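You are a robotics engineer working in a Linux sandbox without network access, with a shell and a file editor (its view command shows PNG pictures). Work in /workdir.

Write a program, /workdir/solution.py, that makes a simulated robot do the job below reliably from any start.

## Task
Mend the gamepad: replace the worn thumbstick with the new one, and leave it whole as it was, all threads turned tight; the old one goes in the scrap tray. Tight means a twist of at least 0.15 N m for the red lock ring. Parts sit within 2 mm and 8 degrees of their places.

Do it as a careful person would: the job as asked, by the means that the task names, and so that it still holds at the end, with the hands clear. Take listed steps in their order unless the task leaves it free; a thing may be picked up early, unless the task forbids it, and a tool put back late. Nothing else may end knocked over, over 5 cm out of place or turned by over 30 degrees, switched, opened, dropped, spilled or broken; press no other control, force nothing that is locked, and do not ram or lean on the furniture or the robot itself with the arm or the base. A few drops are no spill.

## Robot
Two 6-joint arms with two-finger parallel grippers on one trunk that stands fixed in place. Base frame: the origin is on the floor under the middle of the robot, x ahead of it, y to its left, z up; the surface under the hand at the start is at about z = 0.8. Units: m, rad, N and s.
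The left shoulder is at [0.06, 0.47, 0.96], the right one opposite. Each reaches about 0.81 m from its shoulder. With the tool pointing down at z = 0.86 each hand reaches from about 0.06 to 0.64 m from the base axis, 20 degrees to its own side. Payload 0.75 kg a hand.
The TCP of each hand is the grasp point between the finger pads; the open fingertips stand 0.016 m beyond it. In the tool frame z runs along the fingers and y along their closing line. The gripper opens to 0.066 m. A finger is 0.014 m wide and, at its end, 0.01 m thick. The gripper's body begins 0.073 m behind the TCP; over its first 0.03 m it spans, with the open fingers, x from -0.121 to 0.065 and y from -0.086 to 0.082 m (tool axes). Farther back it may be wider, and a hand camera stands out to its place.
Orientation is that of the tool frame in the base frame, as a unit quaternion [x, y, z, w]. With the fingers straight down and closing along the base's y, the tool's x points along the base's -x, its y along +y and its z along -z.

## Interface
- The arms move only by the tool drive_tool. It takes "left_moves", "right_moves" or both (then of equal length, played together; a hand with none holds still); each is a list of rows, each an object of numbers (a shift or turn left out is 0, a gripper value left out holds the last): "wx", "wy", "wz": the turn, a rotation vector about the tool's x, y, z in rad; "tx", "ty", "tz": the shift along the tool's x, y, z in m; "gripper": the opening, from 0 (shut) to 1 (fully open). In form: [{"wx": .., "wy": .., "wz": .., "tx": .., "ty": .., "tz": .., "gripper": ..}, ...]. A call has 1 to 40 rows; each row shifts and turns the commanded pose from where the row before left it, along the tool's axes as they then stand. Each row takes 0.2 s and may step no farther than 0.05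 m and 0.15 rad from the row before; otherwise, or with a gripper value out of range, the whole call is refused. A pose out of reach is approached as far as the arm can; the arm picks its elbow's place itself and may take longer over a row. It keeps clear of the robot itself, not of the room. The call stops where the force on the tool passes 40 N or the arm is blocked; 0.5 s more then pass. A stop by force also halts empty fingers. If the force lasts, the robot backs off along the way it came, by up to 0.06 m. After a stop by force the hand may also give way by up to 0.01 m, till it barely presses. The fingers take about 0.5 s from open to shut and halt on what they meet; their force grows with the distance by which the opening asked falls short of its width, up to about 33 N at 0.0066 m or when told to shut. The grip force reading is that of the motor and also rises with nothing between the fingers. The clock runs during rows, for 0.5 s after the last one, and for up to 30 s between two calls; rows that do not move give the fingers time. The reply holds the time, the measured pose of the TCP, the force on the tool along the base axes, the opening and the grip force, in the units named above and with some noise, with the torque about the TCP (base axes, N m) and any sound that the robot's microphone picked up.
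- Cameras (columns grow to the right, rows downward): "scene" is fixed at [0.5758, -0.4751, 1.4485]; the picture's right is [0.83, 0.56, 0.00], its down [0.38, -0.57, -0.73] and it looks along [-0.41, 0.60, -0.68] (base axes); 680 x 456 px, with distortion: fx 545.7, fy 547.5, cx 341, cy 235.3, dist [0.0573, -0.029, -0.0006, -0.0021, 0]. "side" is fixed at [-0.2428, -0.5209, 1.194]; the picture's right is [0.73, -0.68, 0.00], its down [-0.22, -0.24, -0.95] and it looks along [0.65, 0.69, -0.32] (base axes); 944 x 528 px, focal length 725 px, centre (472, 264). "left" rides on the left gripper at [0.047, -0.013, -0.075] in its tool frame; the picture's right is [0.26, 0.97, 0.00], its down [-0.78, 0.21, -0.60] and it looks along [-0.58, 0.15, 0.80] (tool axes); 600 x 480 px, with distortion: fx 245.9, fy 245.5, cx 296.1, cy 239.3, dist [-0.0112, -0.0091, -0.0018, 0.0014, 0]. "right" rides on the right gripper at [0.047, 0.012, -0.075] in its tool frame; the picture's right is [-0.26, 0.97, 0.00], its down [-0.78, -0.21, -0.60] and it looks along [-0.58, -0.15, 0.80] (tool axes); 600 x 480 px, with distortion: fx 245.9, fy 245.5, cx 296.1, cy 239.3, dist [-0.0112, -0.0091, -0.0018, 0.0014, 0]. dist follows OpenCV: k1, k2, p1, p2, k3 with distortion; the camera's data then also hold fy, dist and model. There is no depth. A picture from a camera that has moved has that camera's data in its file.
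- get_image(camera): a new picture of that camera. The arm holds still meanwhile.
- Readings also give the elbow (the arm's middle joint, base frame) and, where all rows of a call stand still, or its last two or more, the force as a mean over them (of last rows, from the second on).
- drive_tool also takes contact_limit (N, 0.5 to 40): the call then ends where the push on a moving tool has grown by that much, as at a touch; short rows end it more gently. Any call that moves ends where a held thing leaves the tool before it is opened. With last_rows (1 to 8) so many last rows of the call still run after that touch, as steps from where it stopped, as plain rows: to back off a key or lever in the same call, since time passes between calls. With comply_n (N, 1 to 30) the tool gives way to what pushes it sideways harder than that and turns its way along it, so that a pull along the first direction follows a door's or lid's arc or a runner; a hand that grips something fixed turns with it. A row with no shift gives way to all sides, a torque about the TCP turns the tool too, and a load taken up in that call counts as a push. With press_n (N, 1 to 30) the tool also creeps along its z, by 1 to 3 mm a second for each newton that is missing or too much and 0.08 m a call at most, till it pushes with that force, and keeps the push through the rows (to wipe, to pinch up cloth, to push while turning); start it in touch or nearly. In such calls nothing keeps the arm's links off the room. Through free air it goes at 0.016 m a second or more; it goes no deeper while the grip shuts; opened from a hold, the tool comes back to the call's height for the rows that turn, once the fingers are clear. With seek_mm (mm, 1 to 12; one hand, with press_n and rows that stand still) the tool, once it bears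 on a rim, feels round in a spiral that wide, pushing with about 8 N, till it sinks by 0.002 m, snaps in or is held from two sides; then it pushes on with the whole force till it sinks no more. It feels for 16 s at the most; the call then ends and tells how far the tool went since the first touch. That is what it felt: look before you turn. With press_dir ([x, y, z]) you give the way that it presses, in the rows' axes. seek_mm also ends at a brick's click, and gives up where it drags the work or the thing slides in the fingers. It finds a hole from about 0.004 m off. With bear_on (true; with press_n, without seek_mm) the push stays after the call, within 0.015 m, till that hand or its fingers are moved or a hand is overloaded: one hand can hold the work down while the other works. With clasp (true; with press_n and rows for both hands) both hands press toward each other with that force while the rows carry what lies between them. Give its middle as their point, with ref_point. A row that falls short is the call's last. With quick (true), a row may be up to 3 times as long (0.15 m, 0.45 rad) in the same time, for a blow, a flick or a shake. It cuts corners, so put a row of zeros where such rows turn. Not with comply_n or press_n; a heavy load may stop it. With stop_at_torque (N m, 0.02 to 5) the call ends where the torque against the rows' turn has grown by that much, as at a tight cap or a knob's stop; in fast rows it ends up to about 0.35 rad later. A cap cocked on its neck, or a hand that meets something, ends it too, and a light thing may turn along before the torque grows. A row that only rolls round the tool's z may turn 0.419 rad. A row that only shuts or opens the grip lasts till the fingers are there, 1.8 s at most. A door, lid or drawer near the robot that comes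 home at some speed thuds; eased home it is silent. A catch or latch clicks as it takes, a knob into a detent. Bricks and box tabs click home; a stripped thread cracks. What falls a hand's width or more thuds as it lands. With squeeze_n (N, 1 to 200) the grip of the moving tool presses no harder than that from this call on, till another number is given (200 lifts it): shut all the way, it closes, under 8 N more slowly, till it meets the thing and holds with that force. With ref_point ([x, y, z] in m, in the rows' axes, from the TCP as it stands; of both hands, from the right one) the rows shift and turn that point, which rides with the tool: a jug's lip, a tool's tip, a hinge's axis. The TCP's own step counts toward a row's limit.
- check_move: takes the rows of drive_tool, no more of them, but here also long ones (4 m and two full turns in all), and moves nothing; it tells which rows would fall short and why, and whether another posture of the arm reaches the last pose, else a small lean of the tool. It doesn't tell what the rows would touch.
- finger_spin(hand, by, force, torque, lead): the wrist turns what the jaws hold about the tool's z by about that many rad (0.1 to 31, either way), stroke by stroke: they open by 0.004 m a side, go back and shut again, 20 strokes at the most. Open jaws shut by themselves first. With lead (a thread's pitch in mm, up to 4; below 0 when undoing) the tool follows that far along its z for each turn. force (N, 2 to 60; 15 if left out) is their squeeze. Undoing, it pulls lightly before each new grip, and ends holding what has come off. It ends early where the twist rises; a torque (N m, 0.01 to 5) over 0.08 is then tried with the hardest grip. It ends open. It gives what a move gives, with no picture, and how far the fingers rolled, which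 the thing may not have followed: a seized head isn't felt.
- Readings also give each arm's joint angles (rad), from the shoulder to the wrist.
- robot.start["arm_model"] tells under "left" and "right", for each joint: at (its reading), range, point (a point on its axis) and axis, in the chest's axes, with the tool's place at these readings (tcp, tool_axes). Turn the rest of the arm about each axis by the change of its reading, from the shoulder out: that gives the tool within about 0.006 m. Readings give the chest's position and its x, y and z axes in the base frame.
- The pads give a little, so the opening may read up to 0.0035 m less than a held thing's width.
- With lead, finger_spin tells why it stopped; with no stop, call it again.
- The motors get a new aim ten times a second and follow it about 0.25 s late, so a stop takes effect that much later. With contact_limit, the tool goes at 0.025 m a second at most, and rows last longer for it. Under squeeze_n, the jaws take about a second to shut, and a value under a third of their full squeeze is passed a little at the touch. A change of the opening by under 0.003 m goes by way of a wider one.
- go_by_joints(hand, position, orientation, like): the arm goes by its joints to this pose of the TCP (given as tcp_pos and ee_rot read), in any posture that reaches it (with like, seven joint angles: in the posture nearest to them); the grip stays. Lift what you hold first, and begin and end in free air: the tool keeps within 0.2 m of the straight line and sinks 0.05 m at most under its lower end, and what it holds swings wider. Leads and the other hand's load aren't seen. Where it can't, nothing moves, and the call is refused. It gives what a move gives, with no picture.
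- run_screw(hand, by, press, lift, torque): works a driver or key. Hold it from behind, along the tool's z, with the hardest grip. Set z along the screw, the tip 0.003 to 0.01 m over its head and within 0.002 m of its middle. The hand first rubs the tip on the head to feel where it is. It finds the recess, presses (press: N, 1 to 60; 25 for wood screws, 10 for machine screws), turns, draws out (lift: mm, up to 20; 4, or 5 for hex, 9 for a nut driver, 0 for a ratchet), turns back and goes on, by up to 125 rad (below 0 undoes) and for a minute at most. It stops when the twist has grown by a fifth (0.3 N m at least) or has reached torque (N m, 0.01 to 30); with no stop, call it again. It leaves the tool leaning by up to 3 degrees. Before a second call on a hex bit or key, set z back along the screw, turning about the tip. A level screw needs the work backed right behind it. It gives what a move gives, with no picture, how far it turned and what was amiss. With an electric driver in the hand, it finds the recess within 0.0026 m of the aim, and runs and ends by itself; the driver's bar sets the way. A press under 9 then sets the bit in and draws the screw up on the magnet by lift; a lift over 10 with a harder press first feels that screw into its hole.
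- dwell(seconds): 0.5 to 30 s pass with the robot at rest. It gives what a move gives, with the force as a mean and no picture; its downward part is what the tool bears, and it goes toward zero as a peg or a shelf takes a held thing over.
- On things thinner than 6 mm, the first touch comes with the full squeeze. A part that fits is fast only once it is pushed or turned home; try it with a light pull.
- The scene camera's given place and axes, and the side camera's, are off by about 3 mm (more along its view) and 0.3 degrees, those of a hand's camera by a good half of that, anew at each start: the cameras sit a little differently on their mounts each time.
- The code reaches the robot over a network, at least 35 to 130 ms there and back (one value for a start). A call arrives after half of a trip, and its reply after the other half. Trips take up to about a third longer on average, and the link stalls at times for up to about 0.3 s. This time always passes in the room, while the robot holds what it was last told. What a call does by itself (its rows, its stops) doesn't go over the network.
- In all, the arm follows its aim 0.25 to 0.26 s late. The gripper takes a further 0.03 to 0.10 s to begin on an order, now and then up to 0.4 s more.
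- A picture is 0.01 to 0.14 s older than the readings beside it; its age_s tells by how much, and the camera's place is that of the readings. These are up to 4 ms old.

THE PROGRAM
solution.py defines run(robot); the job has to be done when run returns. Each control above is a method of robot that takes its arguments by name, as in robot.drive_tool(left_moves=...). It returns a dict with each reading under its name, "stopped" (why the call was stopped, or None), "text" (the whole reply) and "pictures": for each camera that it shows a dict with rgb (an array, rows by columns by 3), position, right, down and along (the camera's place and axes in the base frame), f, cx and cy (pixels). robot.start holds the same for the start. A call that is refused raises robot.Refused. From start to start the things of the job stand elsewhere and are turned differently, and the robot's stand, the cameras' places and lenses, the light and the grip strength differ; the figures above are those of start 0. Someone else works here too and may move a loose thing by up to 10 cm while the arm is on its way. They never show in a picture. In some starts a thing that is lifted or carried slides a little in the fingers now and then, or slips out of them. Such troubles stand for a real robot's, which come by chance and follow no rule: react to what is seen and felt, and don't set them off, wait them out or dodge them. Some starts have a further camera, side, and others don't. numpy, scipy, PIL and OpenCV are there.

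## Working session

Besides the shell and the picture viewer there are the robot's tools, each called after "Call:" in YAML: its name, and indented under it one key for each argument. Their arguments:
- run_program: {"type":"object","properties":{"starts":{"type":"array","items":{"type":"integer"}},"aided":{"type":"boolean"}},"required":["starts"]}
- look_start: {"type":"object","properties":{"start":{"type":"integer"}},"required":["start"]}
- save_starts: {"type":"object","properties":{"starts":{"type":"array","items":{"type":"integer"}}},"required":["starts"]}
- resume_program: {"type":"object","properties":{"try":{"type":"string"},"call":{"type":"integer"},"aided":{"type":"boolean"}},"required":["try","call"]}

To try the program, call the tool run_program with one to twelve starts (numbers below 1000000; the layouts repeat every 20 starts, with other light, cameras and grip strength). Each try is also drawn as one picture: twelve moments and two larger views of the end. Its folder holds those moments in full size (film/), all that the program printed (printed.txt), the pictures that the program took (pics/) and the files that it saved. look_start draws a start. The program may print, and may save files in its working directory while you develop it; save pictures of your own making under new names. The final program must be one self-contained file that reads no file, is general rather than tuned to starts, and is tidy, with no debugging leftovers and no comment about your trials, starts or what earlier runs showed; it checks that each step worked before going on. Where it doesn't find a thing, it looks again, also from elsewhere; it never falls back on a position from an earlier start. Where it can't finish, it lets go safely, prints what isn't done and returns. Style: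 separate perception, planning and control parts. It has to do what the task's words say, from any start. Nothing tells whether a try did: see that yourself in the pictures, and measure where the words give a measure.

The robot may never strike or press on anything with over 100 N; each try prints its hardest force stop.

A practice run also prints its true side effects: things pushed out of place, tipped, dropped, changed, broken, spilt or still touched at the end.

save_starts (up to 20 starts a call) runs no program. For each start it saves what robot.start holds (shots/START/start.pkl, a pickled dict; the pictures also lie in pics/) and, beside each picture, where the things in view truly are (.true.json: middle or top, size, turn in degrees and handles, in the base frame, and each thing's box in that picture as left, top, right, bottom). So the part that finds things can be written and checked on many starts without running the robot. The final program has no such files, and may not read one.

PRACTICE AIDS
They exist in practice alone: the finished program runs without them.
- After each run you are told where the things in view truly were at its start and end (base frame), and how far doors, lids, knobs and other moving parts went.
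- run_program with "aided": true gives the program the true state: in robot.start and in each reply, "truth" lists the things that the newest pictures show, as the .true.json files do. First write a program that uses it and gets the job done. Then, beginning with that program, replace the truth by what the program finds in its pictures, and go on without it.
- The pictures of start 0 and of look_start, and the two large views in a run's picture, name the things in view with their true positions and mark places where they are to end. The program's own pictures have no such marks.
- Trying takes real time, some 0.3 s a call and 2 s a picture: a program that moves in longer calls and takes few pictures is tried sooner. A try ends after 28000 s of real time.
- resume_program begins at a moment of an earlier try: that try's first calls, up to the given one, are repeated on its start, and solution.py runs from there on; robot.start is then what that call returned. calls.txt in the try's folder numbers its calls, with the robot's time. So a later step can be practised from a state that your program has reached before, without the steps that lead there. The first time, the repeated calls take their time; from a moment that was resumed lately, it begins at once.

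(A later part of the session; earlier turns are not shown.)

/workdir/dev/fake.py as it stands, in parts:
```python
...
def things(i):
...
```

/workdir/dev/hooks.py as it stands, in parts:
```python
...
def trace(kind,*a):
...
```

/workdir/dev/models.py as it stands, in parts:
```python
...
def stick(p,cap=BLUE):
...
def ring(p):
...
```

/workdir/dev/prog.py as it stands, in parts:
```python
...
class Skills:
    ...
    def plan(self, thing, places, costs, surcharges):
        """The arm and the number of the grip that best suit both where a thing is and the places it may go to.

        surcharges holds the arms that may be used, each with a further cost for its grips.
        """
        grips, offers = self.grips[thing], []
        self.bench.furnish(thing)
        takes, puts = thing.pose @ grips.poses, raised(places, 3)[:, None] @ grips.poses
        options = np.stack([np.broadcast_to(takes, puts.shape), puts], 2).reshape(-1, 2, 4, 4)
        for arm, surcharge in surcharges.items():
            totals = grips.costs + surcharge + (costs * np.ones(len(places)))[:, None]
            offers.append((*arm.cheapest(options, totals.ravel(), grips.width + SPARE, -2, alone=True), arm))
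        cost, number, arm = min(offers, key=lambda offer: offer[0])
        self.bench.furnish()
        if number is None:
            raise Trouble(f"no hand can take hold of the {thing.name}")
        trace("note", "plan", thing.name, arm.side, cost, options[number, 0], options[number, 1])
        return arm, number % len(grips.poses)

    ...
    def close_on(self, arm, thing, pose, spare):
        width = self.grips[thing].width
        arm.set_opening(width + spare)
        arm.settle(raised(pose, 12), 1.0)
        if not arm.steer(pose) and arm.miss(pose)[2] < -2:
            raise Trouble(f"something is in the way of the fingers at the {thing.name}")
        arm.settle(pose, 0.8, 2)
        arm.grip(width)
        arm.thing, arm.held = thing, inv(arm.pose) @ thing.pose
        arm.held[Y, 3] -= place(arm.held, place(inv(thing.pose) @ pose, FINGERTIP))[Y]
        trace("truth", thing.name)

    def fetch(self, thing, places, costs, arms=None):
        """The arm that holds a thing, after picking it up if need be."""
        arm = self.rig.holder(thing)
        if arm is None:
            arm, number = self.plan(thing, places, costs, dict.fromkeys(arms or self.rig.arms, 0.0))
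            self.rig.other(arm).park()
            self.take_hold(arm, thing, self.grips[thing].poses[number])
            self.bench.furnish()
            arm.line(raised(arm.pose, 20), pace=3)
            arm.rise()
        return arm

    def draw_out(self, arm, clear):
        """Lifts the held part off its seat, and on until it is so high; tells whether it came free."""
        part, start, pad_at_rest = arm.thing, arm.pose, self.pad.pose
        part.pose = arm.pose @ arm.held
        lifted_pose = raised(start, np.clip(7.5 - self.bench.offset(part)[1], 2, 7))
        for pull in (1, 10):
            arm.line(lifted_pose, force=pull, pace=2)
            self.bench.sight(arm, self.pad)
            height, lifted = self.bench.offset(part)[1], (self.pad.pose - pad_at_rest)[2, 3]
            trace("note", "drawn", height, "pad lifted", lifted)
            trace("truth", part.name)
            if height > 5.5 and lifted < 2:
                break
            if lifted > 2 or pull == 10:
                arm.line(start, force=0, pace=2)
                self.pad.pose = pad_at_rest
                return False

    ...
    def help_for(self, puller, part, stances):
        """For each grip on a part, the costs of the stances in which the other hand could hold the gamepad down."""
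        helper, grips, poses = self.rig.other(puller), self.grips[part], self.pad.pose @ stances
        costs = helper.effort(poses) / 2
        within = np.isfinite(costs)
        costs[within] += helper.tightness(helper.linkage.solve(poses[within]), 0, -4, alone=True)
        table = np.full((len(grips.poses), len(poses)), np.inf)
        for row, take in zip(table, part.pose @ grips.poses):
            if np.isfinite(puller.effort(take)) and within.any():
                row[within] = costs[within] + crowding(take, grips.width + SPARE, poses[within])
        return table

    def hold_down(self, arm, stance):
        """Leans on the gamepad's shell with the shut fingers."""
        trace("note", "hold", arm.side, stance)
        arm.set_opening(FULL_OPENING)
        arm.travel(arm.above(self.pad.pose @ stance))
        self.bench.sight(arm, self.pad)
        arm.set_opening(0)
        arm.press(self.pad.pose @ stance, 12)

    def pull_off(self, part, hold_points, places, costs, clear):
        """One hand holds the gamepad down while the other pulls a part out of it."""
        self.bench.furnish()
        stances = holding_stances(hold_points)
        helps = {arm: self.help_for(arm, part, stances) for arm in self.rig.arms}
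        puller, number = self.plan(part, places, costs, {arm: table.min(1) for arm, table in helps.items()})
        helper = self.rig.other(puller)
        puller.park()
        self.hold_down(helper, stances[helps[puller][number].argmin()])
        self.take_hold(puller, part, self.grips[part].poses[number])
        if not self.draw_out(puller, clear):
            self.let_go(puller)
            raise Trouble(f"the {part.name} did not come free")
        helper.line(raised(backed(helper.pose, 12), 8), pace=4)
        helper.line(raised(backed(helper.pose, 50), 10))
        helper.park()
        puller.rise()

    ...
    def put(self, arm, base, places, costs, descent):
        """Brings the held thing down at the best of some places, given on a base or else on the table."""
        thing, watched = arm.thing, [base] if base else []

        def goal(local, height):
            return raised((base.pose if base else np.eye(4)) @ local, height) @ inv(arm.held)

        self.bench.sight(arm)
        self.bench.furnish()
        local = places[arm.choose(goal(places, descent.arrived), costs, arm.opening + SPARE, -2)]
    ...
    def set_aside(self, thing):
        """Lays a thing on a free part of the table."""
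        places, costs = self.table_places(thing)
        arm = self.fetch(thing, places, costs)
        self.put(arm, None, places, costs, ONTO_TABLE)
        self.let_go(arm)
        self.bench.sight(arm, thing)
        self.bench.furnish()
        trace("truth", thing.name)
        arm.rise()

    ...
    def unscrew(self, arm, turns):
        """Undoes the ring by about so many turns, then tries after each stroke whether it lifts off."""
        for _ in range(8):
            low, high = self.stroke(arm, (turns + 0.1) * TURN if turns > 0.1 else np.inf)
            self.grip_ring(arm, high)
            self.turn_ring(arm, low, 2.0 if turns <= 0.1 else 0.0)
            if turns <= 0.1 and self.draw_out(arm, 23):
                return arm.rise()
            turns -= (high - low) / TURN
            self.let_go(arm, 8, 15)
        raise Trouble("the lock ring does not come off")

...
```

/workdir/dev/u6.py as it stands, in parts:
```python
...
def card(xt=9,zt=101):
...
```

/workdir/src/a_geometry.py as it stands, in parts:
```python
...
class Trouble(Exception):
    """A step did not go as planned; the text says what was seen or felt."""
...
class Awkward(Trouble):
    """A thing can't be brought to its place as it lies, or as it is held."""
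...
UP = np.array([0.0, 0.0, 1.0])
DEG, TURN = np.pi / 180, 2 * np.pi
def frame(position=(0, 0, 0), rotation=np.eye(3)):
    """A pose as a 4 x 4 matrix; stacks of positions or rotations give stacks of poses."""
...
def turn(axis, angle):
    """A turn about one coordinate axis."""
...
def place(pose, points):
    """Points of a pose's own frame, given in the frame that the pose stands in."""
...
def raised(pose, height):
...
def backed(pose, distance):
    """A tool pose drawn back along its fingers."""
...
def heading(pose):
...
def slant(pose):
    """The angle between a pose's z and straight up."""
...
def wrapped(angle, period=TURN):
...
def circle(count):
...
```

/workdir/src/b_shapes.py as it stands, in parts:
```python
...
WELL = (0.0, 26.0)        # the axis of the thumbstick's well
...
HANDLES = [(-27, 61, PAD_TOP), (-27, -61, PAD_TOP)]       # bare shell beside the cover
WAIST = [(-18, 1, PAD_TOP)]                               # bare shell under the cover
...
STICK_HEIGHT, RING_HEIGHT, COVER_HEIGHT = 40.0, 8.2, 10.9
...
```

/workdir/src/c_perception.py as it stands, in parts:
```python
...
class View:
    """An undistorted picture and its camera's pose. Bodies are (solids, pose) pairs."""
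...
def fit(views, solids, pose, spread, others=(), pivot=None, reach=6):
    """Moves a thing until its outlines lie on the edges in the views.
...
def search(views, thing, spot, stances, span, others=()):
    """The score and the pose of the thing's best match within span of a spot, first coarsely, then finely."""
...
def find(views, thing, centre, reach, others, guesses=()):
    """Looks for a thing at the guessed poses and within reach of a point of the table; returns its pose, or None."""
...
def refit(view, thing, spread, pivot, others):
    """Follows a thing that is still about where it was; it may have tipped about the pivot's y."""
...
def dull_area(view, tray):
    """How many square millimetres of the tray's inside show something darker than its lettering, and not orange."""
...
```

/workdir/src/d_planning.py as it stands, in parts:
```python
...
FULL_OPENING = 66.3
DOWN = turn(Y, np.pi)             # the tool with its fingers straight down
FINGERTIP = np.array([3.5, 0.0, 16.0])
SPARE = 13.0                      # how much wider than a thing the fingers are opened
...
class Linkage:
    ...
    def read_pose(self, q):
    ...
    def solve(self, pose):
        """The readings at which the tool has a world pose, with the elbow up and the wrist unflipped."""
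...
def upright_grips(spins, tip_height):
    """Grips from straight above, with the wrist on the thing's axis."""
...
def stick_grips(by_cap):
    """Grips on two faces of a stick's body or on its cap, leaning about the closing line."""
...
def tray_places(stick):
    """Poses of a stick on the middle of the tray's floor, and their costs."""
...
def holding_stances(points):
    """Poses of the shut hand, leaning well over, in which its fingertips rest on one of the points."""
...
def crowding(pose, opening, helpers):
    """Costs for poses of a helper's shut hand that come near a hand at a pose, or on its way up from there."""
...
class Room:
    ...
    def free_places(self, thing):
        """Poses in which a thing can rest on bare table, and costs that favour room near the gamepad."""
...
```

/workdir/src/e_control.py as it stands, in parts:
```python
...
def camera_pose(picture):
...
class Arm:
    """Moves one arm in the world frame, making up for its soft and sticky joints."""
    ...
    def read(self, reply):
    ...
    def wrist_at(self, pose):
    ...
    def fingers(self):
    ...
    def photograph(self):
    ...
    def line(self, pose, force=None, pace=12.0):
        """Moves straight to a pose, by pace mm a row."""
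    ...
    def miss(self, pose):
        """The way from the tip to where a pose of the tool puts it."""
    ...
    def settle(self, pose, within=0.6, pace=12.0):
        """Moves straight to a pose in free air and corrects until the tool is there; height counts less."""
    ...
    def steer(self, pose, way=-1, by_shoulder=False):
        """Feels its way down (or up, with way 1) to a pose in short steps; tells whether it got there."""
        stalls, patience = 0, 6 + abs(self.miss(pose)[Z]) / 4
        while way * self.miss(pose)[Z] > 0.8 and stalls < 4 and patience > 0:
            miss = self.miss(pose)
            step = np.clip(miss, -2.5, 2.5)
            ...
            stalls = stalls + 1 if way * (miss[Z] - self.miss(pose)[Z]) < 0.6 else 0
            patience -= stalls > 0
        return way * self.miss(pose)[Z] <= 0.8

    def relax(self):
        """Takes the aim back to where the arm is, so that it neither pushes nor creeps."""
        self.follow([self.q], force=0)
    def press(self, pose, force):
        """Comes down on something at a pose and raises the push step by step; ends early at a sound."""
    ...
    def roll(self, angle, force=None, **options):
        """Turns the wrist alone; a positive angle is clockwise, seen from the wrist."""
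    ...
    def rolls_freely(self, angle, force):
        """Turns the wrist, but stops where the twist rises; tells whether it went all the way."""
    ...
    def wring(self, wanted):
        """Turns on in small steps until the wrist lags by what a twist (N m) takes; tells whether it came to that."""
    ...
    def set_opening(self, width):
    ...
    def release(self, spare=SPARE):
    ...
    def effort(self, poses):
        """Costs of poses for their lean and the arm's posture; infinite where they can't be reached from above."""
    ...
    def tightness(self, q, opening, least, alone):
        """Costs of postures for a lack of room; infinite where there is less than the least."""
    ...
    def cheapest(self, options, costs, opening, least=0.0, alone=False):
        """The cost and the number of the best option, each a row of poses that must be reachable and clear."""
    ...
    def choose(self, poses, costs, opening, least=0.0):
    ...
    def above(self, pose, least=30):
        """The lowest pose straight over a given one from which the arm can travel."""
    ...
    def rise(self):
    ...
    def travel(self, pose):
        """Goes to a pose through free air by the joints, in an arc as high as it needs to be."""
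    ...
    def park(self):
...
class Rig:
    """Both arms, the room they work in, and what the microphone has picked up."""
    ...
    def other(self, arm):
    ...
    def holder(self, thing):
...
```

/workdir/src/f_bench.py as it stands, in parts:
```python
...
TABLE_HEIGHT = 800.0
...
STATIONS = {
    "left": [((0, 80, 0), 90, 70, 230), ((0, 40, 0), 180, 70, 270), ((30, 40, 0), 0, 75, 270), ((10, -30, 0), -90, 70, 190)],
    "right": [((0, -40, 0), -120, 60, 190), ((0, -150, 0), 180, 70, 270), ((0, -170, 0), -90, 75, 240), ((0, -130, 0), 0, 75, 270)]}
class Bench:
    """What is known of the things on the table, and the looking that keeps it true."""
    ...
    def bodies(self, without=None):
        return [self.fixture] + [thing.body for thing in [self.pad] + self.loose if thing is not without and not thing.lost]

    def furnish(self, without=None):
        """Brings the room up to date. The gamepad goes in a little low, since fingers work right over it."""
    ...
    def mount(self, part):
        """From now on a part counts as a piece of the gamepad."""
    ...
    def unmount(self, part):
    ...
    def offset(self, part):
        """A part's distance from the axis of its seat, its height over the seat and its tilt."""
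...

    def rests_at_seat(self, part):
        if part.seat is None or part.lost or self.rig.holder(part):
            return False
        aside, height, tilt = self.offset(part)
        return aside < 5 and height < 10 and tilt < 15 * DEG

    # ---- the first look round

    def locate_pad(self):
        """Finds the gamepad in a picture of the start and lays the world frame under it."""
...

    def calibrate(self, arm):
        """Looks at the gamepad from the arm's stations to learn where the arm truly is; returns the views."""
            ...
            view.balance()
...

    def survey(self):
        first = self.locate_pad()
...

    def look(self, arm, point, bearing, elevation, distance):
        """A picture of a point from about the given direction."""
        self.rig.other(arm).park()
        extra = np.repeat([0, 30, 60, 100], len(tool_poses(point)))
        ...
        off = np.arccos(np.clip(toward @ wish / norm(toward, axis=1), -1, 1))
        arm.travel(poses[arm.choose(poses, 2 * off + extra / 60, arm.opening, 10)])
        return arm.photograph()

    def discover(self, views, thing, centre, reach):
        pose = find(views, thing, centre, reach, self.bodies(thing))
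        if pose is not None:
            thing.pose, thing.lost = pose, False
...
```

```bash
cd /workdir; python - <<'E'
def sub(f,a,b,n=1):
    s=open(f).read(); assert s.count(a)>=1,(f,a); open(f,'w').write(s.replace(a,b,n))
f='src/e_control.py'
sub(f,'''            patience -= stalls > 0
        return way * self.miss(pose)[Z] <= 0.8
''','''            patience -= stalls > 0
        arrived = way * self.miss(pose)[Z] <= 0.8
        self.relax()
        return arrived
''')
f='src/f_bench.py'
s=open(f).read()
a=s.index('    def discover(')
s=s[:a]+'''    def nearest(self, point):
        """The arm whose shoulder is nearest to a point."""
        return min(self.rig.arms, key=lambda arm: norm(place(arm.linkage.base, arm.linkage.root[:3, 3]) - point))

    def discover(self, views, thing, centre, reach, guesses=()):
        pose = find(views, thing, centre, reach, self.bodies(thing), guesses)
        if pose is not None:
            reversed_ = thing is self.cover and pose[:3, X] @ thing.pose[:3, X] < 0
            thing.pose, thing.lost = pose @ turn(Z, np.pi * reversed_), False
        return pose is not None

    def seek(self, thing):
        """Looks for a lost thing about its last place, then all over the table."""
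        centre = thing.pose[:3, 3] * (1, 1, 0)
        guesses = [thing.pose] + ([] if thing.seat is None else [raised(self.pad.pose @ thing.seat, 2)])
        views = [self.look(self.nearest(centre), centre, bearing, 65, 140) for bearing in (90, 180, -90)]
        if not self.discover(views, thing, centre, 140, guesses):
            views += [self.look(arm, point, bearing + 45, elevation, distance - 40)
                      for arm in self.rig.arms for point, bearing, elevation, distance in STATIONS[arm.side]]
            if not self.discover(views, thing, np.zeros(3), 330):
                raise Trouble(f"the {thing.name} was not found")
        self.furnish()

    def sight(self, arm, *things):
        """Takes a picture and finds in it anew what the hand holds and the given things."""
        if arm.slipped:
            raise Trouble(f"the {arm.thing.name} has slipped out of the fingers")
        view = arm.photograph()
        if arm.thing:
            arm.thing.pose = arm.pose @ arm.held
            pose = refit(view, arm.thing, (3, 1, 3, 0.03, 0.12, 0.06), arm.pose @ frame(FINGERTIP), self.bodies(arm.thing))
            if pose is not None:
                arm.thing.pose, arm.held = pose, inv(arm.pose) @ pose
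        for thing in things:
            spread = (3, 3, 2, 0.02, 0.02, 0.06) if thing in (self.pad, self.tray) else (3, 3, 2, 0.04, 0.04, 0.15)
            pose = refit(view, thing, spread, frame(place(thing.pose, thing.middle)), self.bodies(thing))
            if pose is None:
                thing.lost = True
                raise Trouble(f"the {thing.name} is not seen where it was")
            riders = [part for part in self.loose if thing is self.pad and self.rests_at_seat(part)]
            for part in riders:
                part.pose = pose @ inv(thing.pose) @ part.pose
            thing.pose = pose
        return view

    def tray_is_filled(self):
        """Looks into the scrap tray, if need be from a second side."""
        centre = self.tray.pose[:3, 3]
        arm = self.nearest(centre)
        for bearing in (180, 90):
            self.approach(arm, centre, bearing, 80, 130)
            area = dull_area(self.sight(arm, self.tray), self.tray)
            trace("note", "tray area", area)
            if area > 120:
                return True
        return False
'''
s=s.replace('''    def look(self, arm, point, bearing, elevation, distance):
        """A picture of a point from about the given direction."""
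''','''    def approach(self, arm, point, bearing, elevation, distance):
        """Brings a hand's camera to where it sees a point from about the given direction."""
''').replace('''arm.opening, 10)])
        return arm.photograph()
''','''arm.opening, 10)])

    def look(self, arm, *station):
        self.approach(arm, *station)
        return arm.photograph()
''')
s=s.replace('''        return [self.fixture] + [thing.body for thing in [self.pad] + self.loose if thing is not without and not thing.lost]''',
'''        known = [self.pad] + [thing for thing in self.loose if not thing.lost]
        return [self.fixture] + [thing.body for thing in known if thing is not without]''')
s=s.replace('''    def rests_at_seat(self, part):
        if part.seat is None or part.lost or self.rig.holder(part):
            return False
        aside, height, tilt = self.offset(part)
        return aside < 5 and height < 10 and tilt < 15 * DEG
''','''    def is_at_seat(self, part):
        aside, height, tilt = self.offset(part)
        return aside < 5 and height < 10 and tilt < 15 * DEG

    def rests_at_seat(self, part):
        return part.seat is not None and not part.lost and not self.rig.holder(part) and self.is_at_seat(part)
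''')
open(f,'w').write(s)
E
cat > src/g_skills.py <<'E'
# ======================================================================================
# Skills: what the hands can do, guided by their cameras
# ======================================================================================

# How a thing is brought down: the heights over its place at which it enters something narrow, how
# closely it is lined up there, the height it is steered to, and the one under which it has arrived.
Descent = namedtuple("Descent", "gates within aim arrived")
ONTO_TABLE = Descent((7.0,), 2.0, -7.0, 7.0)
HOVER = 2.7
DITHER = np.vstack([np.zeros((2, 3)), place(turn(Z, 2 * circle(5)), (0.9, 0, 0))])
CAP_GRIPS, BODY_GRIPS = stick_grips(True), stick_grips(False)
COVER_GRIPS, RING_GRIPS = upright_grips([np.pi / 2, -np.pi / 2], 4.5), upright_grips(circle(12), 3.0)
STROKE = 96 * DEG         # as far as the fingers can go round the ring without meeting the trackball's retainer
RING_SPARE = 8.0
THREAD_TURNS = 2.1
TIGHT = 0.27              # N m, with a margin over what is asked


class Skills:
    def __init__(self, bench):
        self.bench, self.rig, self.pad, self.ring = bench, bench.rig, bench.pad, bench.ring
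        self.wound = THREAD_TURNS         # how many turns the ring is on its thread

    @property
    def worker(self):
        """The arm that does what needs an upright hand over the thumbstick's well."""
        return self.bench.nearest(place(self.pad.pose, (*WELL, 0)))

    def grips(self, thing):
        for_stick = CAP_GRIPS if self.bench.rests_at_seat(thing) else BODY_GRIPS
        return {self.bench.cover: COVER_GRIPS, self.ring: RING_GRIPS}.get(thing, for_stick)

    # ---- picking up

    def plan(self, thing, places, costs, surcharges):
        """The arm and the number of the grip that best suit both where a thing is and the places it may go to.

        surcharges holds for each arm a further cost of its grips.
        """
        grips, offers = self.grips(thing), []
        self.bench.furnish(thing)
        takes, puts = thing.pose @ grips.poses, raised(places, 3)[:, None] @ grips.poses
        options = np.stack([np.broadcast_to(takes, puts.shape), puts], 2).reshape(-1, 2, 4, 4)
        for arm, surcharge in surcharges.items():
            totals = grips.costs + surcharge + (costs * np.ones(len(places)))[:, None]
            offers.append((*arm.cheapest(options, totals.ravel(), thing.width + SPARE, -2, alone=True), arm))
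        cost, number, arm = min(offers, key=lambda offer: offer[0])
        self.bench.furnish()
        if number is None:
            raise Awkward(f"no hand can take the {thing.name} to its place")
        trace("note", "plan", thing.name, arm.side, cost, options[number, 0], options[number, 1])
        return arm, number % len(grips.poses)

    def take_hold(self, arm, thing, pose, spare=SPARE):
        """Brings the open fingers down to a pose about a thing, looking twice on the way, and shuts them."""
        watched, grip = self.pad if self.bench.rests_at_seat(thing) else thing, inv(thing.pose) @ pose
        arm.set_opening(FULL_OPENING if watched is thing else thing.width + spare)
        arm.travel(arm.above(pose, 35))
        self.bench.sight(arm, watched)
        arm.settle(raised(thing.pose @ grip, 22), 1.5)
        self.bench.sight(arm, watched)
        pose = thing.pose @ grip
        arm.set_opening(thing.width + spare)
        arm.settle(raised(pose, 12), 1.0)
        if not arm.steer(pose) and arm.miss(pose)[Z] < -2:
            raise Trouble(f"something is in the way of the fingers at the {thing.name}")
        self.close_on(arm, thing, pose)

    @staticmethod
    def close_on(arm, thing, pose):
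        """Shuts the fingers at a pose; the thing gives way along their closing line."""
        arm.settle(pose, 0.8, 2)
        arm.grip(thing)
        arm.held[Y, 3] -= place(arm.held, thing.middle)[Y]
        trace("truth", thing.name)

    def fetch(self, thing, places, costs):
        """The arm that holds a thing, after picking it up if need be."""
        arm = self.rig.holder(thing)
        if arm is None:
            arm, number = self.plan(thing, places, costs, dict.fromkeys(self.rig.arms, 0.0))
            self.rig.other(arm).park()
            self.take_hold(arm, thing, thing.pose @ self.grips(thing).poses[number])
            self.bench.furnish()
            arm.line(raised(arm.pose, 20), pace=3)
            arm.rise()
        return arm

    def draw_out(self, arm, clear):
        """Lifts the held part off its seat, and on until it is so high; tells whether it left the gamepad behind."""
        part, start, pad_at_rest = arm.thing, arm.pose, self.pad.pose

        def measure():
            self.bench.sight(arm, self.pad)
            trace("note", "drawn", self.bench.offset(part)[1], "pad lifted", (self.pad.pose - pad_at_rest)[Z, 3])
            return self.bench.offset(part)[1], (self.pad.pose - pad_at_rest)[Z, 3] > 2.5

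        def over_seat(level):
            return frame(place(self.pad.pose @ part.seat, level * UP), part.pose[:3, :3]) @ inv(arm.held)

        part.pose = arm.pose @ arm.held
        loosened = raised(start, np.clip(7.5 - self.bench.offset(part)[1], 2, 7))
        for pull in (1, 10):
            arm.line(loosened, force=pull, pace=2)
            height, pad_lifted = measure()
            if height > 5.5 or pad_lifted:
                break
        for _ in range(4):
            if 5 < height < clear - 2 and not pad_lifted:
                arm.settle(over_seat(height), 0.6, 2)
                arm.steer(over_seat(clear), way=1)
                height, pad_lifted = measure()
        if height < clear - 2 or pad_lifted:
            arm.line(start, force=0, pace=2)
            self.pad.pose = pad_at_rest
            return False
        self.bench.furnish()
        return True

    def help_for(self, puller, part, stances):
        """For each grip on a part, the costs of the stances in which the other hand could hold the gamepad down."""
        helper, takes, poses = self.rig.other(puller), part.pose @ self.grips(part).poses, self.pad.pose @ stances
        costs = helper.effort(poses) / 2
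        within = np.isfinite(costs)
        table = np.full((len(takes), len(poses)), np.inf)
        if within.any():
            costs[within] += helper.tightness(helper.linkage.solve(poses[within]), 0, -4, alone=True)
            for row, take in zip(table, takes):
                if np.isfinite(puller.effort(take)):
                    row[within] = costs[within] + crowding(take, part.width + SPARE, poses[within])
        return table

    def hold_down(self, arm, stance):
        """Leans on the gamepad's shell with the shut fingers."""
        trace("note", "hold", arm.side, stance)
        arm.set_opening(FULL_OPENING)
        arm.travel(arm.above(self.pad.pose @ stance))
        self.bench.sight(arm, self.pad)
        arm.set_opening(0)
        arm.press(self.pad.pose @ stance, 12)

    def pull_off(self, part, hold_points, places, costs, clear):
        """One hand holds the gamepad down while the other pulls a part out of it."""
        self.bench.furnish()
        stances = holding_stances(hold_points)
        helps = {arm: self.help_for(arm, part, stances) for arm in self.rig.arms}
        puller, number = self.plan(part, places, costs, {arm: table.min(1) for arm, table in helps.items()})
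        helper = self.rig.other(puller)
        puller.park()
        self.hold_down(helper, stances[helps[puller][number].argmin()])
        try:
            self.take_hold(puller, part, part.pose @ self.grips(part).poses[number])
            if not self.draw_out(puller, clear):
                puller.release()
                raise Trouble(f"the {part.name} did not come free")
        finally:
            helper.line(raised(backed(helper.pose, 12), 8), pace=4)
            helper.line(raised(backed(helper.pose, 50), 10))
            helper.park()
        puller.rise()

    # ---- putting down

    def line_up(self, arm, goal, gate, within, watched):
        """Hovers over a gate, looking and correcting until the held thing would pass it."""
        for _ in range(5):
            arm.settle(frame(HOVER * arm.arc) @ goal(gate), within, pace=6)
            self.bench.sight(arm, *watched)
            trace("note", "aside", arm.aside(goal(gate)), arm.miss(goal(gate))[Z])
            if norm(arm.aside(goal(gate))) < 1.2 * within:
                break
        trace("truth", arm.thing.name)

    def put(self, arm, base, places, costs, descent):
        """Brings the held thing down at the best of some places, given on a base or else on the table."""
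        watched, shift, height = [base] if base else [], np.zeros(3), np.inf

        def goal(level):
            return frame(shift + level * UP) @ (base.pose if base else np.eye(4)) @ places @ inv(arm.held)

        self.bench.sight(arm)
        self.bench.furnish()
        places = places[arm.choose(goal(descent.arrived), costs, arm.opening + SPARE, -2)]
        arm.travel(arm.above(goal(0), descent.gates[0] + 13))
        self.bench.sight(arm, *watched)
        for shift in DITHER:
            for gate, below in zip(descent.gates, [gate + HOVER for gate in descent.gates[1:]] + [descent.aim]):
                if gate < height + 3:
                    self.line_up(arm, goal, gate, descent.within, watched)
                    if not arm.steer(frame(-2 * arm.arc) @ goal(gate), by_shoulder=True):
                        break
                if not arm.steer(goal(below)):
                    break
            self.bench.sight(arm, *watched)
            height = -arm.miss(goal(0))[Z]
            trace("note", "put", arm.thing.name, "height", height, arm.miss(goal(0)))
            trace("truth", arm.thing.name)
            if height < descent.arrived:
                return
        raise Awkward(f"the {arm.thing.name} stuck {height:.0f} mm over its place")

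    def let_go(self, arm, spare=SPARE, lift=22):
        arm.release(spare)
        arm.line(raised(arm.pose, lift), pace=6)

    def table_places(self, thing):
        """Free places on the table, with costs that tell how well the thing could get from there to its seat."""
        self.bench.furnish(thing)
        places, costs = self.rig.room.free_places(thing)
        grips, seats = self.grips(thing).poses, raised(self.pad.pose @ thing.seat, 7) @ turn(Z, circle(4))
        best = np.argsort(costs)[:20000 // len(grips)]
        places, costs = places[best], costs[best]
        costs += np.min([arm.effort(places[:, None] @ grips) + arm.effort(seats[:, None] @ grips).min(0)
                         for arm in self.rig.arms], (0, 2)) / 2
        if len(thing.rests) > 1:
            costs += slant(places) < 0.1
        return places, costs

    def set_aside(self, thing):
        """Lays a thing on a free part of the table."""
        places, costs = self.table_places(thing)
        arm = self.fetch(thing, places, costs)
        self.put(arm, None, places, costs, ONTO_TABLE)
        self.let_go(arm)
        self.bench.sight(arm, thing)
        self.bench.furnish()
        trace("truth", thing.name)
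        arm.rise()

    def set_in(self, part, spins, descent):
        """Brings a part down on its seat, turned by one of spins(held), and lets go of it there."""
        try:
            arm = self.fetch(part, raised(self.pad.pose @ part.seat @ turn(Z, spins(np.eye(4))), descent.arrived - 3), 0.0)
            self.put(arm, self.pad, part.seat @ turn(Z, spins(arm.held)), 0.0, descent)
        except Awkward:
            for arm in self.rig.arms:
                arm.rise()
            self.set_aside(part)
            raise
        self.let_go(arm, RING_SPARE, 28)
        self.inspect(arm, part)
        arm.rise()
        if not self.bench.rests_at_seat(part):
            raise Trouble(f"the {part.name} did not stay on its seat")

    def inspect(self, arm, part):
        self.bench.sight(arm, self.pad, part)
        trace("note", "offset", *self.bench.offset(part))
        trace("truth", part.name)

    def push_home(self, part, point, force):
        """Presses on a point of a part with the shut fingers; returns the part's height over its seat."""
        arm = self.worker
        self.rig.other(arm).park()
        stances = turn(Z, heading(self.pad.pose) + np.array([1, -1]) * np.pi / 2) @ DOWN @ frame(-FINGERTIP)
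        stance = stances[arm.choose(frame(place(part.pose, point) + 25 * UP) @ stances, 0.0, 0)]
        arm.set_opening(FULL_OPENING)
        arm.travel(arm.above(frame(place(part.pose, point)) @ stance, 20))
        self.inspect(arm, part)
        arm.set_opening(0)
        arm.press(frame(place(part.pose, point)) @ stance, force)
        part.pose = raised(part.pose, place(arm.pose, FINGERTIP)[Z] - place(part.pose, point)[Z])
        trace("note", "pressed", *self.bench.offset(part))
        arm.line(raised(arm.pose, 20))
        arm.set_opening(FULL_OPENING)
        self.inspect(arm, part)
        arm.rise()
        return self.bench.offset(part)[1]

    # ---- turning

    def turning_grip(self, part, spins, tip_height, angle):
        """Of some upright grips over a part's seat, the one from which the wrist has most room to turn by an angle."""
        poses = self.pad.pose @ part.seat @ upright_grips(spins, tip_height).poses
        return poses[abs(self.worker.wrist_at(poses) + angle / 2).argmin()]

    def quarter_turn(self, stick):
        """Turns a stick that stands in the well by its cap, till its next side faces the way that this one should."""
        arm = self.worker
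        angle = np.pi / 2 + wrapped(heading(inv(self.pad.pose) @ stick.pose), np.pi / 2)
        self.rig.other(arm).park()
        self.take_hold(arm, stick, self.turning_grip(stick, circle(4), self.bench.offset(stick)[1] + 30, angle))
        arm.roll(angle)
        self.let_go(arm, lift=25)
        self.inspect(arm, stick)
        arm.rise()

    def grip_ring(self, angle):
        """Takes hold of the seated ring where a stroke by an angle begins."""
        def start():
            return self.turning_grip(self.ring, np.array([np.pi, -np.pi]) / 2 + angle / 2, 3.5, angle)

        arm = self.worker
        if norm((start() - arm.pose)[:3, 3]) > 8:
            self.rig.other(arm).park()
            self.take_hold(arm, self.ring, start(), RING_SPARE)
        else:
            arm.roll(arm.wrist_at(start()) - arm.wrist)
            self.inspect(arm, self.ring)
            self.close_on(arm, self.ring, start())
        return arm

    def unscrew(self):
        """Undoes the ring until it must be free, then tries after each stroke whether it lifts off."""
        self.wound = np.clip(self.wound, 0, THREAD_TURNS)
        while self.wound > -1.5:
            arm = self.grip_ring(-STROKE)
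            self.wound -= STROKE / TURN
            free = self.wound < -0.35
            arm.roll(-STROKE, force=2.0 * free)
            if free and self.draw_out(arm, 23):
                return arm.rise()
            arm.release(RING_SPARE)
        raise Trouble("the lock ring does not come off")

    def screw_on(self):
        """Turns the ring clockwise until it resists, then tries its twist with a fresh grip; tells whether it is tight."""
        resisting = tight = False
        while not tight and self.wound < THREAD_TURNS + 2.2:
            arm = self.grip_ring(STROKE)
            start = arm.wrist
            if resisting:
                tight, resisting = arm.wring(TIGHT), False
            else:
                resisting = not arm.rolls_freely(STROKE, -3.0)
            self.wound += (arm.wrist - start) / TURN
            trace("note", "wound", self.wound)
            self.let_go(arm, RING_SPARE) if tight else arm.release(RING_SPARE)
        return tight
E
cat > src/h_job.py <<'E'
# ======================================================================================
# The job
# ======================================================================================

STICK_DESCENT = Descent((12.4,), 0.5, 3.5, 9.0)           # the board enters the well
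RING_DESCENT = Descent((18.4, 4.5), 0.6, 1.0, 4.0)        # the ring passes the stick's cap, then the well's wall
COVER_DESCENT = Descent((16.0, 8.5), 0.7, 0.0, 5.0)       # the cover passes the stick's cap, then the ring
INTO_TRAY = Descent((9.0,), 2.5, -3.0, 8.0)
TRIES = 7


class Job:
    """The steps of the repair card. Each goes on from whatever state an earlier try of it has left."""

    def __init__(self, robot):
        self.rig = Rig(robot)
        self.bench = bench = Bench(self.rig)
        self.hands = Skills(bench)
        self.pad, self.cover, self.ring, self.worn, self.new = bench.pad, bench.cover, bench.ring, bench.worn, bench.new

    def lay_aside(self, part):
        if self.rig.holder(part) or part.pose[Z, 3] > 8 or slant(part.pose) > 8 * DEG:
            self.hands.set_aside(part)

    def look_round(self):
        self.bench.survey()

    def remove_cover(self):
        self.bench.unmount(self.cover)
        if self.bench.rests_at_seat(self.cover):
            self.hands.pull_off(self.cover, HANDLES, *self.hands.table_places(self.cover), 20)
        self.lay_aside(self.cover)

    def remove_ring(self):
        self.bench.unmount(self.ring)
        if self.bench.rests_at_seat(self.ring):
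            self.hands.unscrew()
        self.lay_aside(self.ring)

    def scrap_worn_stick(self):
        worn, tray = self.worn, self.bench.tray
        places, costs = tray_places(worn)
        self.bench.unmount(worn)
        if self.bench.rests_at_seat(worn):
            self.hands.pull_off(worn, WAIST + HANDLES[:1], tray.pose @ places, costs, 22)
        if not worn.lost:
            try:
                arm = self.hands.fetch(worn, tray.pose @ places, costs)
                self.hands.put(arm, tray, places, costs, INTO_TRAY)
            except Awkward:
                self.hands.set_aside(worn)
                raise
            self.hands.let_go(arm, lift=45)
            arm.set_opening(FULL_OPENING)
            worn.lost = True
        if not self.bench.tray_is_filled():
            self.bench.seek(worn)
            raise Trouble("the worn thumbstick is not in the tray")
        self.bench.loose.remove(worn)

    def plug_in_new_stick(self):
        """Which way the plug lies can't be seen from above: a stick that won't go in is given a quarter turn."""
        if not self.bench.rests_at_seat(self.new):
            self.hands.set_in(self.new, lambda held: circle(4), STICK_DESCENT)
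        for number in range(4):
            if number:
                self.hands.quarter_turn(self.new)
            if self.hands.push_home(self.new, STICK_HEIGHT * UP, 16) < 2.5:
                return self.bench.mount(self.new)
        self.hands.set_aside(self.new)
        raise Trouble("the new thumbstick does not go into its socket")

    def screw_ring_tight(self):
        """A ring that resists before it has had its turns is cocked, and is taken off again."""
        if not self.bench.rests_at_seat(self.ring):
            self.hands.wound = 0.0
            self.hands.set_in(self.ring, lambda held: np.array([np.pi, -np.pi]) / 2 - heading(inv(held)), RING_DESCENT)
        if self.hands.screw_on():
            self.hands.inspect(self.hands.worker, self.ring)
            self.hands.worker.rise()
            if self.hands.wound > THREAD_TURNS - 0.3 and self.bench.offset(self.ring)[1] < 1.5:
                return self.bench.mount(self.ring)
        self.hands.unscrew()
        raise Trouble("the lock ring did not run down its thread")

    def press_cover_on(self):
        if not self.bench.rests_at_seat(self.cover):
            self.rig.heard = ""
            self.hands.set_in(self.cover, lambda held: np.zeros(1), COVER_DESCENT)
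        for force in (16, 24, 32):
            height = self.hands.push_home(self.cover, np.array([0, 2, COVER_HEIGHT]), force)
            if height < 1.5 and self.rig.latched:
                return self.bench.mount(self.cover)
        raise Trouble("the cover did not click home")

    # ---- the whole

    def free_hands(self):
        """After trouble: opens the hands, unless they carry something through the air, and lifts them."""
        for arm in self.rig.arms:
            arm.relax()
            thing = arm.thing
            if thing:
                thing.pose, thing.lost = arm.pose @ arm.held, arm.slipped
            if not thing or thing.lost or self.bench.is_at_seat(thing):
                arm.release(RING_SPARE)
            arm.rise()

    def find_lost(self):
        for thing in (self.pad, self.bench.tray, self.cover, self.ring, self.new):
            if thing.lost and thing not in self.bench.mounted:
                self.bench.seek(thing)

    def attempt(self, step):
        """Tries a step until it has worked; tells whether it has."""
        for number in range(TRIES):
            try:
                if number:
                    self.free_hands()
                if step != self.look_round:
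                    self.find_lost()
                step()
                return True
            except Trouble as trouble:
                print(f"{title(step)}: {trouble}")
                trace("note", "TROUBLE", trouble)
        return False

    def leave(self):
        """Lays down whatever the hands still carry and takes them out of the way."""
        for arm in self.rig.arms:
            with suppress(Trouble):
                if arm.thing:
                    self.hands.set_aside(arm.thing)
            with suppress(Trouble):
                if arm.thing:
                    arm.steer(raised(arm.pose, -200))
                    arm.release()
                arm.rise()
                arm.park()

    def run(self):
        steps = [self.look_round, self.remove_cover, self.remove_ring, self.scrap_worn_stick,
                 self.plug_in_new_stick, self.screw_ring_tight, self.press_cover_on]
        while steps:
            trace("stage", steps[0].__name__)
            if not self.attempt(steps[0]):
                with suppress(Trouble):
                    self.free_hands()
                break
            steps.pop(0)
        trace("stage", "end")
        self.leave()
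        print("Not done: " + ", ".join(map(title, steps)) + "." if steps else "The gamepad is mended.")


def title(step):
    return step.__name__.replace("_", " ")


def run(robot):
    job = Job(robot)
    trace("job", job)
    job.run()
E
cat dev/fake.py
```

```text
"""planning-only dry run: ideal arms, perception replaced by truth"""
import sys,time; sys.path.insert(0,'/workdir/dev')
import build,pickle,json,numpy as np
def load(verbose=False):
    g={'__name__':'sol'}
    exec(compile(build.source()+'\n\ndef trace(*a): pass\n','sol','exec'),g); return g
def things(i):
    T={}
    import glob
    for f in glob.glob(f'/workdir/shots/{i}/pics/*.true.json'):
        d=json.load(open(f)); d=d if isinstance(d,list) else d.get('things',d)
        for t in d: T[t['name']]=t
    return T
def setup(g,i):
    from types import SimpleNamespace as NS
    G=NS(**g); st=pickle.load(open(f'/workdir/shots/{i}/start.pkl','rb')); T=things(i)
    G.Arm.fit_mount=lambda s,p: s.given_mount
    job=G.Job(NS(start=st)); b=job.bench; rig=job.rig
    c=np.r_[T['black oval cover']['centre'][:2],.8]*1e3
    for a in rig.arms: a.linkage.base=G.frame(-c)
    def put(th,name,dz=None,dyaw=90):
        t=T[name]; R=G.turn(2,(t['yaw']+dyaw)*G.DEG)
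        p=np.array(t['centre'])*1e3-c
        if th is b.new and t['tilt']>5: R=G.turn(2,(t['yaw']+dyaw)*G.DEG)@G.turn(1,t['tilt']*G.DEG); th.pose=G.frame(p)@R@G.frame(-th.middle)
        else: th.pose=G.frame([p[0],p[1],max(0,p[2]-th.middle[2]) if th is b.new else 0])@R
        th.lost=False
    put(b.tray,'scrap tray');put(b.block,'spare part block');put(b.card,'repair card');put(b.new,'new thumbstick'); b.pad.lost=False
    b.assemble(); room=rig.room
    bare=(room.floor[...,0]>-130)&(room.floor[...,1]>-310)&(room.floor[...,0]<200)
    p=np.array(T['blue parts tray']['centre'])*1e3-c; bare&=np.linalg.norm(room.floor[...,:2]-p[:2],axis=-1)>35
    bare&=room.heights(b.bodies())==0
    room.chart(bare,b.bodies(),room.SHORT); b.furnish()
    return G,job
def patch(G,job,log):
    def follow(s,path,force=None,**o):
        path=np.array(path); load=G.place(s.held,s.thing.points) if s.thing and len(path)>6 and not o and abs(path[-1]-s.q)[:5].max()>.2 else np.zeros((0,3))
        gap,h=s.gaps(path,s.opening,load); bad=np.isinf(s.linkage.strain(s.linkage.pose(path))).any()
        if gap.min()<-2.5 or h.min()<0 or bad: log.append(f'   {s.side[0]} gap {gap.min():.0f} h {h.min():.0f} bad {bad} in {sys._getframe(2).f_code.co_name}/{sys._getframe(1).f_code.co_name}')
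        s.q=path[-1].copy()
        if o: s.n=getattr(s,'n',0)+1
        if o and s.n>=3: raise G.Stopped('torque')
    G.Arm.follow=follow
    G.Arm.set_opening=lambda s,w: setattr(s,'opening',min(w,66.3))
    G.Arm.grip=lambda s,w: setattr(s,'opening',w)
    G.Arm.wring=lambda s,w: 1
    st=G.Arm.steer
    def steer(s,pose):
        if s.thing:
            low=G.place(pose@s.held,s.thing.points)[:,2].min()
            if low<0: pose=G.raised(pose,-low)
        s.line(pose); return True
    G.Arm.steer=steer
    def sight(s,arm,*th):
        if arm.thing: arm.thing.pose=arm.pose@arm.held
    G.Bench.sight=sight
    ph=G.Skills.push_home
    def push(s,part,*a): ph(s,part,*a); part.pose=s.pad.pose@part.seat; return True
    G.Skills.push_home=push
if __name__=='__main__':
    np.set_printoptions(precision=0,suppress=True)
    for i in map(int,sys.argv[1:]):
        g=load(); log=[]; t0=time.process_time()
        def tr(kind,*a):
            if kind=='note' and a[0]=='plan': log.append(f'  plan {a[1]} {a[2]} {a[3]:.1f} lean {G.lean_of(a[4])*57.3:.0f}/{G.lean_of(a[5])*57.3:.0f} to {a[5][:3,3]}')
            if kind=='note' and a[0]=='hold': log.append(f'  hold {a[1]} lean {G.lean_of(a[2])*57.3:.0f} z {a[2][:3,2]*100} x {a[2][:3,0]*100} at {a[2][:3,3]}')
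        g['trace']=tr
        G,job=setup(g,i); patch(G,job,log)
        try:
            for s in ('remove_cover','remove_ring','scrap_stick','plug_stick','screw_ring','close_cover'): getattr(job,s)()
        except G.Trouble as e:
            import traceback; log.append(f'  FAIL {s}: {e} '+'/'.join(f.name for f in traceback.extract_tb(e.__traceback__)[2:]))
        print('layout',i,f'cpu {time.process_time()-t0:.0f}'); 
        seen=set()
        for l in log:
            k=(l[:5],l.split(' in ')[-1])
            if k not in seen: print(l)
            seen.add(k)
```

```bash
cd /workdir; python - <<'E'
def sub(f,a,b,n=1):
    s=open(f).read(); assert s.count(a)>=1,(f,a); open(f,'w').write(s.replace(a,b,n))
f='src/g_skills.py'
sub(f,'self.let_go(arm, RING_SPARE, 28)','self.let_go(arm, 28)')
sub(f,'''    def let_go(self, arm, spare=SPARE, lift=22):
        arm.release(spare)
''','''    @staticmethod
    def let_go(arm, lift=22):
        arm.release()
''')
sub(f,'self.let_go(arm, lift=25)','self.let_go(arm, 25)')
sub(f,'''        self.wound = THREAD_TURNS         # how many turns the ring is on its thread
''','''        self.wound, self.resisting = THREAD_TURNS, False      # the ring's turns on its thread, and whether it ran up
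''')
sub(f,'''        self.wound = np.clip(self.wound, 0, THREAD_TURNS)
''','''        self.wound, self.resisting = np.clip(self.wound, 0, THREAD_TURNS), False
''')
s=open(f).read(); a=s.index('    def screw_on(')
s=s[:a]+'''    def screw_on(self):
        """Turns the ring clockwise until it resists, then tries its twist with a fresh grip.

        Tells whether it is tight and home: a ring that resists before it has had its turns is cocked.
        """
        arm, tight = self.worker, False
        while not tight and self.wound < THREAD_TURNS + 2.2:
            start = self.grip_ring(STROKE).wrist
            if self.resisting:
                tight = self.resisting = arm.wring(TIGHT)
            else:
                self.resisting = not arm.rolls_freely(STROKE, -3.0)
            self.wound += (arm.wrist - start) / TURN
            trace("note", "wound", self.wound)
            trace("truth", self.ring.name)
            arm.release(RING_SPARE)
        arm.line(raised(arm.pose, 20), pace=6)
        self.inspect(arm, self.ring)
        arm.rise()
        return tight and self.wound > THREAD_TURNS - 0.3 and self.bench.offset(self.ring)[1] < 1.5
'''
open(f,'w').write(s)
f='src/h_job.py'
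s=open(f).read(); a=s.index('    def screw_ring_tight('); b=s.index('    # ---- the whole')
s=s[:a]+'''    def screw_ring_tight(self):
        if not self.bench.rests_at_seat(self.ring):
            self.hands.wound = 0.0
            self.hands.set_in(self.ring, lambda held: np.array([np.pi, -np.pi]) / 2 - heading(inv(held)), RING_DESCENT)
        if not self.hands.screw_on():
            self.hands.unscrew()
            raise Trouble("the lock ring did not run down its thread")
        self.bench.mount(self.ring)

    def press_cover_on(self):
        if not self.bench.rests_at_seat(self.cover):
            self.rig.heard = ""
            self.hands.set_in(self.cover, lambda held: np.zeros(1), COVER_DESCENT)
        for force in (16, 24):
            seated = self.hands.push_home(self.cover, np.array([0, 2, COVER_HEIGHT]), force) < 1.5
            if seated and self.rig.latched:
                return self.bench.mount(self.cover)
        if not seated:
            self.hands.set_aside(self.cover)
        raise Trouble("the cover did not click home")

'''+s[b:]
s=s.replace('self.hands.let_go(arm, lift=45)\n            arm.set_opening(FULL_OPENING)\n','self.hands.let_go(arm, 45)\n')
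s=s.replace('''    def look_round(self):
        self.bench.survey()

''','').replace('self.look_round','self.bench.look_round')
open(f,'w').write(s)
f='src/f_bench.py'
sub(f,'''        self.rig.other(arm).park()
        extra''','''        self.rig.other(arm).park()
        if not arm.thing:
            arm.set_opening(FULL_OPENING)
        extra''')
sub(f,'def survey(self):','def look_round(self):')
s=open(f).read(); a=s.index('    def locate_pad('); b=s.index('    def calibrate(')
s=s[:a]+'''    def first_pictures(self):
        """The pictures of the start and, if those won't do, new ones with the arms out of the way."""
        pictures = self.rig.robot.start["pictures"]
        names = [name for name in ("scene", "side", "left", "right") if name in pictures]
        yield from (pictures[name] for name in names)
        for arm in self.rig.arms:
            arm.park()
        yield from (self.rig.robot.get_image(camera=name)["pictures"][name] for name in names)

    def locate_pad(self):
        """Finds the gamepad and lays the world frame under it; returns the view that showed it."""
        pad = self.pad
        for picture in self.first_pictures():
            view = View(picture, camera_pose(picture))
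            pose = search([view], pad, np.array([400, 60, TABLE_HEIGHT]), pad.cue.stances, pad.cue.span)[1]
            found = fit([view], pad.solids, pose, (10, 10, 3, 0.01, 0.01, 0.2))
            if found.quality > 0.5:
                base = inv(frame(found.pose[:3, 3]) @ turn(Z, heading(found.pose)))
                for arm in self.rig.arms:
                    arm.linkage.base = base
                view.pose, pad.lost = base @ view.pose, False
                return view
        raise Trouble("the gamepad was not found")

'''+s[b:]
open(f,'w').write(s)
f='dev/fake.py'
sub(f,'G.Arm.fit_mount=lambda s,p: s.given_mount','G.Arm.fit_mount=lambda s,p: np.linalg.inv(s.linkage.read_pose(s.q))@G.camera_pose(p)')
sub(f,"if o and s.n>=3:","if o and s.n>=9:")
sub(f,"G.Arm.grip=lambda s,w: setattr(s,'opening',w)","def grip(s,t): s.opening=t.width; s.thing=t; s.held=np.linalg.inv(s.pose)@t.pose\n    G.Arm.grip=grip; G.Bench.tray_is_filled=lambda s: s.approach(s.nearest(s.tray.pose[:3,3]),s.tray.pose[:3,3],180,80,130) or True; G.Rig.latched=True")
sub(f,"def steer(s,pose):","def steer(s,pose,way=-1,by_shoulder=False):")
sub(f,"part.pose=s.pad.pose@part.seat; return True","part.pose=s.pad.pose@part.seat; s.k=getattr(s,'k',0)+1; part.pose=G.raised(part.pose,7*(s.k==1)); return 7*(s.k==1)")
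sub(f,"for s in ('remove_cover','remove_ring','scrap_stick','plug_stick','screw_ring','close_cover'): getattr(job,s)()","""for s in ('remove_cover','remove_ring','scrap_worn_stick','plug_in_new_stick','screw_ring_tight','press_cover_on'):
                try: getattr(job,s)()
                except G.Awkward as e: log.append(f'  AWK {s} {e}'); getattr(job,s)()""")
E
(python dev/fake.py 3 2 > /tmp/f1.txt 2>&1 &  python dev/fake.py 16 17 > /tmp/f2.txt 2>&1; wait); cat /tmp/f1.txt /tmp/f2.txt
```

```text
layout 3 cpu 39
  plan cover left 4.5 lean 0/0 to [ -6. 150.  24.]
  hold right lean 55 z [ 71.  41. -57.] x [-50. -29. -82.] at [-37. -67.  45.]
  plan worn thumbstick left 4.7 lean 30/30 to [ -31. -247.   52.]
  hold right lean 48 z [ 37.  64. -67.] x [ 87. -50.   0.] at [-27.  -8.  43.]
   l gap -3 h 44 bad False in draw_out/line
  plan new thumbstick left 0.1 lean 0/0 to [-0. 22. 58.]
  plan lock ring left 0.1 lean 0/0 to [ 0. 26. 54.]
  plan cover left 0.1 lean 0/0 to [ 0.  0. 57.]
layout 2 cpu 45
  plan cover left 2.9 lean 0/0 to [114. 150.  24.]
  hold right lean 55 z [  0.  82. -57.] x [ 50. -50. -71.] at [-29. -72.  46.]
  plan worn thumbstick right 2.5 lean 30/30 to [ -31. -249.   52.]
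  hold left lean 40 z [ -0. -64. -77.] x [ 50. -66.  56.] at [-29.  74.  44.]
   r gap -3 h 44 bad False in draw_out/line
  plan new thumbstick right 3.3 lean 35/55 to [-0. 15. 58.]
   r gap -5 h 28 bad False in steer/line
   r gap -5 h 28 bad False in release/relax
  plan lock ring left 0.1 lean 0/0 to [ 0. 26. 54.]
  plan cover left 0.5 lean 0/0 to [ 0.  0. 57.]
layout 16 cpu 49
  plan cover left 2.6 lean 0/0 to [ -6. 150.  24.]
  hold right lean 55 z [  0.  82. -57.] x [ 50. -50. -71.] at [-29. -72.  46.]
  plan worn thumbstick left 4.4 lean 30/30 to [ -31. -249.   52.]
  hold right lean 48 z [ 37.  64. -67.] x [ 92. -14.  37.] at [-27.  -9.  43.]
   l gap -3 h 44 bad False in draw_out/line
  plan new thumbstick left 2.6 lean 15/15 to [ 78. 192.  28.]
  AWK plug_in_new_stick no hand can take the new thumbstick to its place
  plan new thumbstick left 1.5 lean 35/55 to [-11.  26.  58.]
  plan lock ring left 0.5 lean 0/0 to [ 0. 26. 54.]
  plan cover left 0.1 lean 0/0 to [ 0.  0. 57.]
layout 17 cpu 58
  plan cover left 4.1 lean 0/0 to [114. 150.  24.]
  hold right lean 55 z [  0.  82. -57.] x [-50. -50. -71.] at [-25. -72.  46.]
  plan worn thumbstick right 2.3 lean 30/30 to [ -31. -249.   52.]
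  hold left lean 48 z [ -0. -74. -67.] x [100.  -0.  -0.] at [-30.  73.  43.]
   r gap -3 h 44 bad False in draw_out/line
  plan new thumbstick right 0.3 lean 15/15 to [-8. 26. 58.]
  plan lock ring left 0.1 lean 0/0 to [ 0. 26. 54.]
  plan cover left 0.1 lean 0/0 to [ 0.  0. 57.]
```

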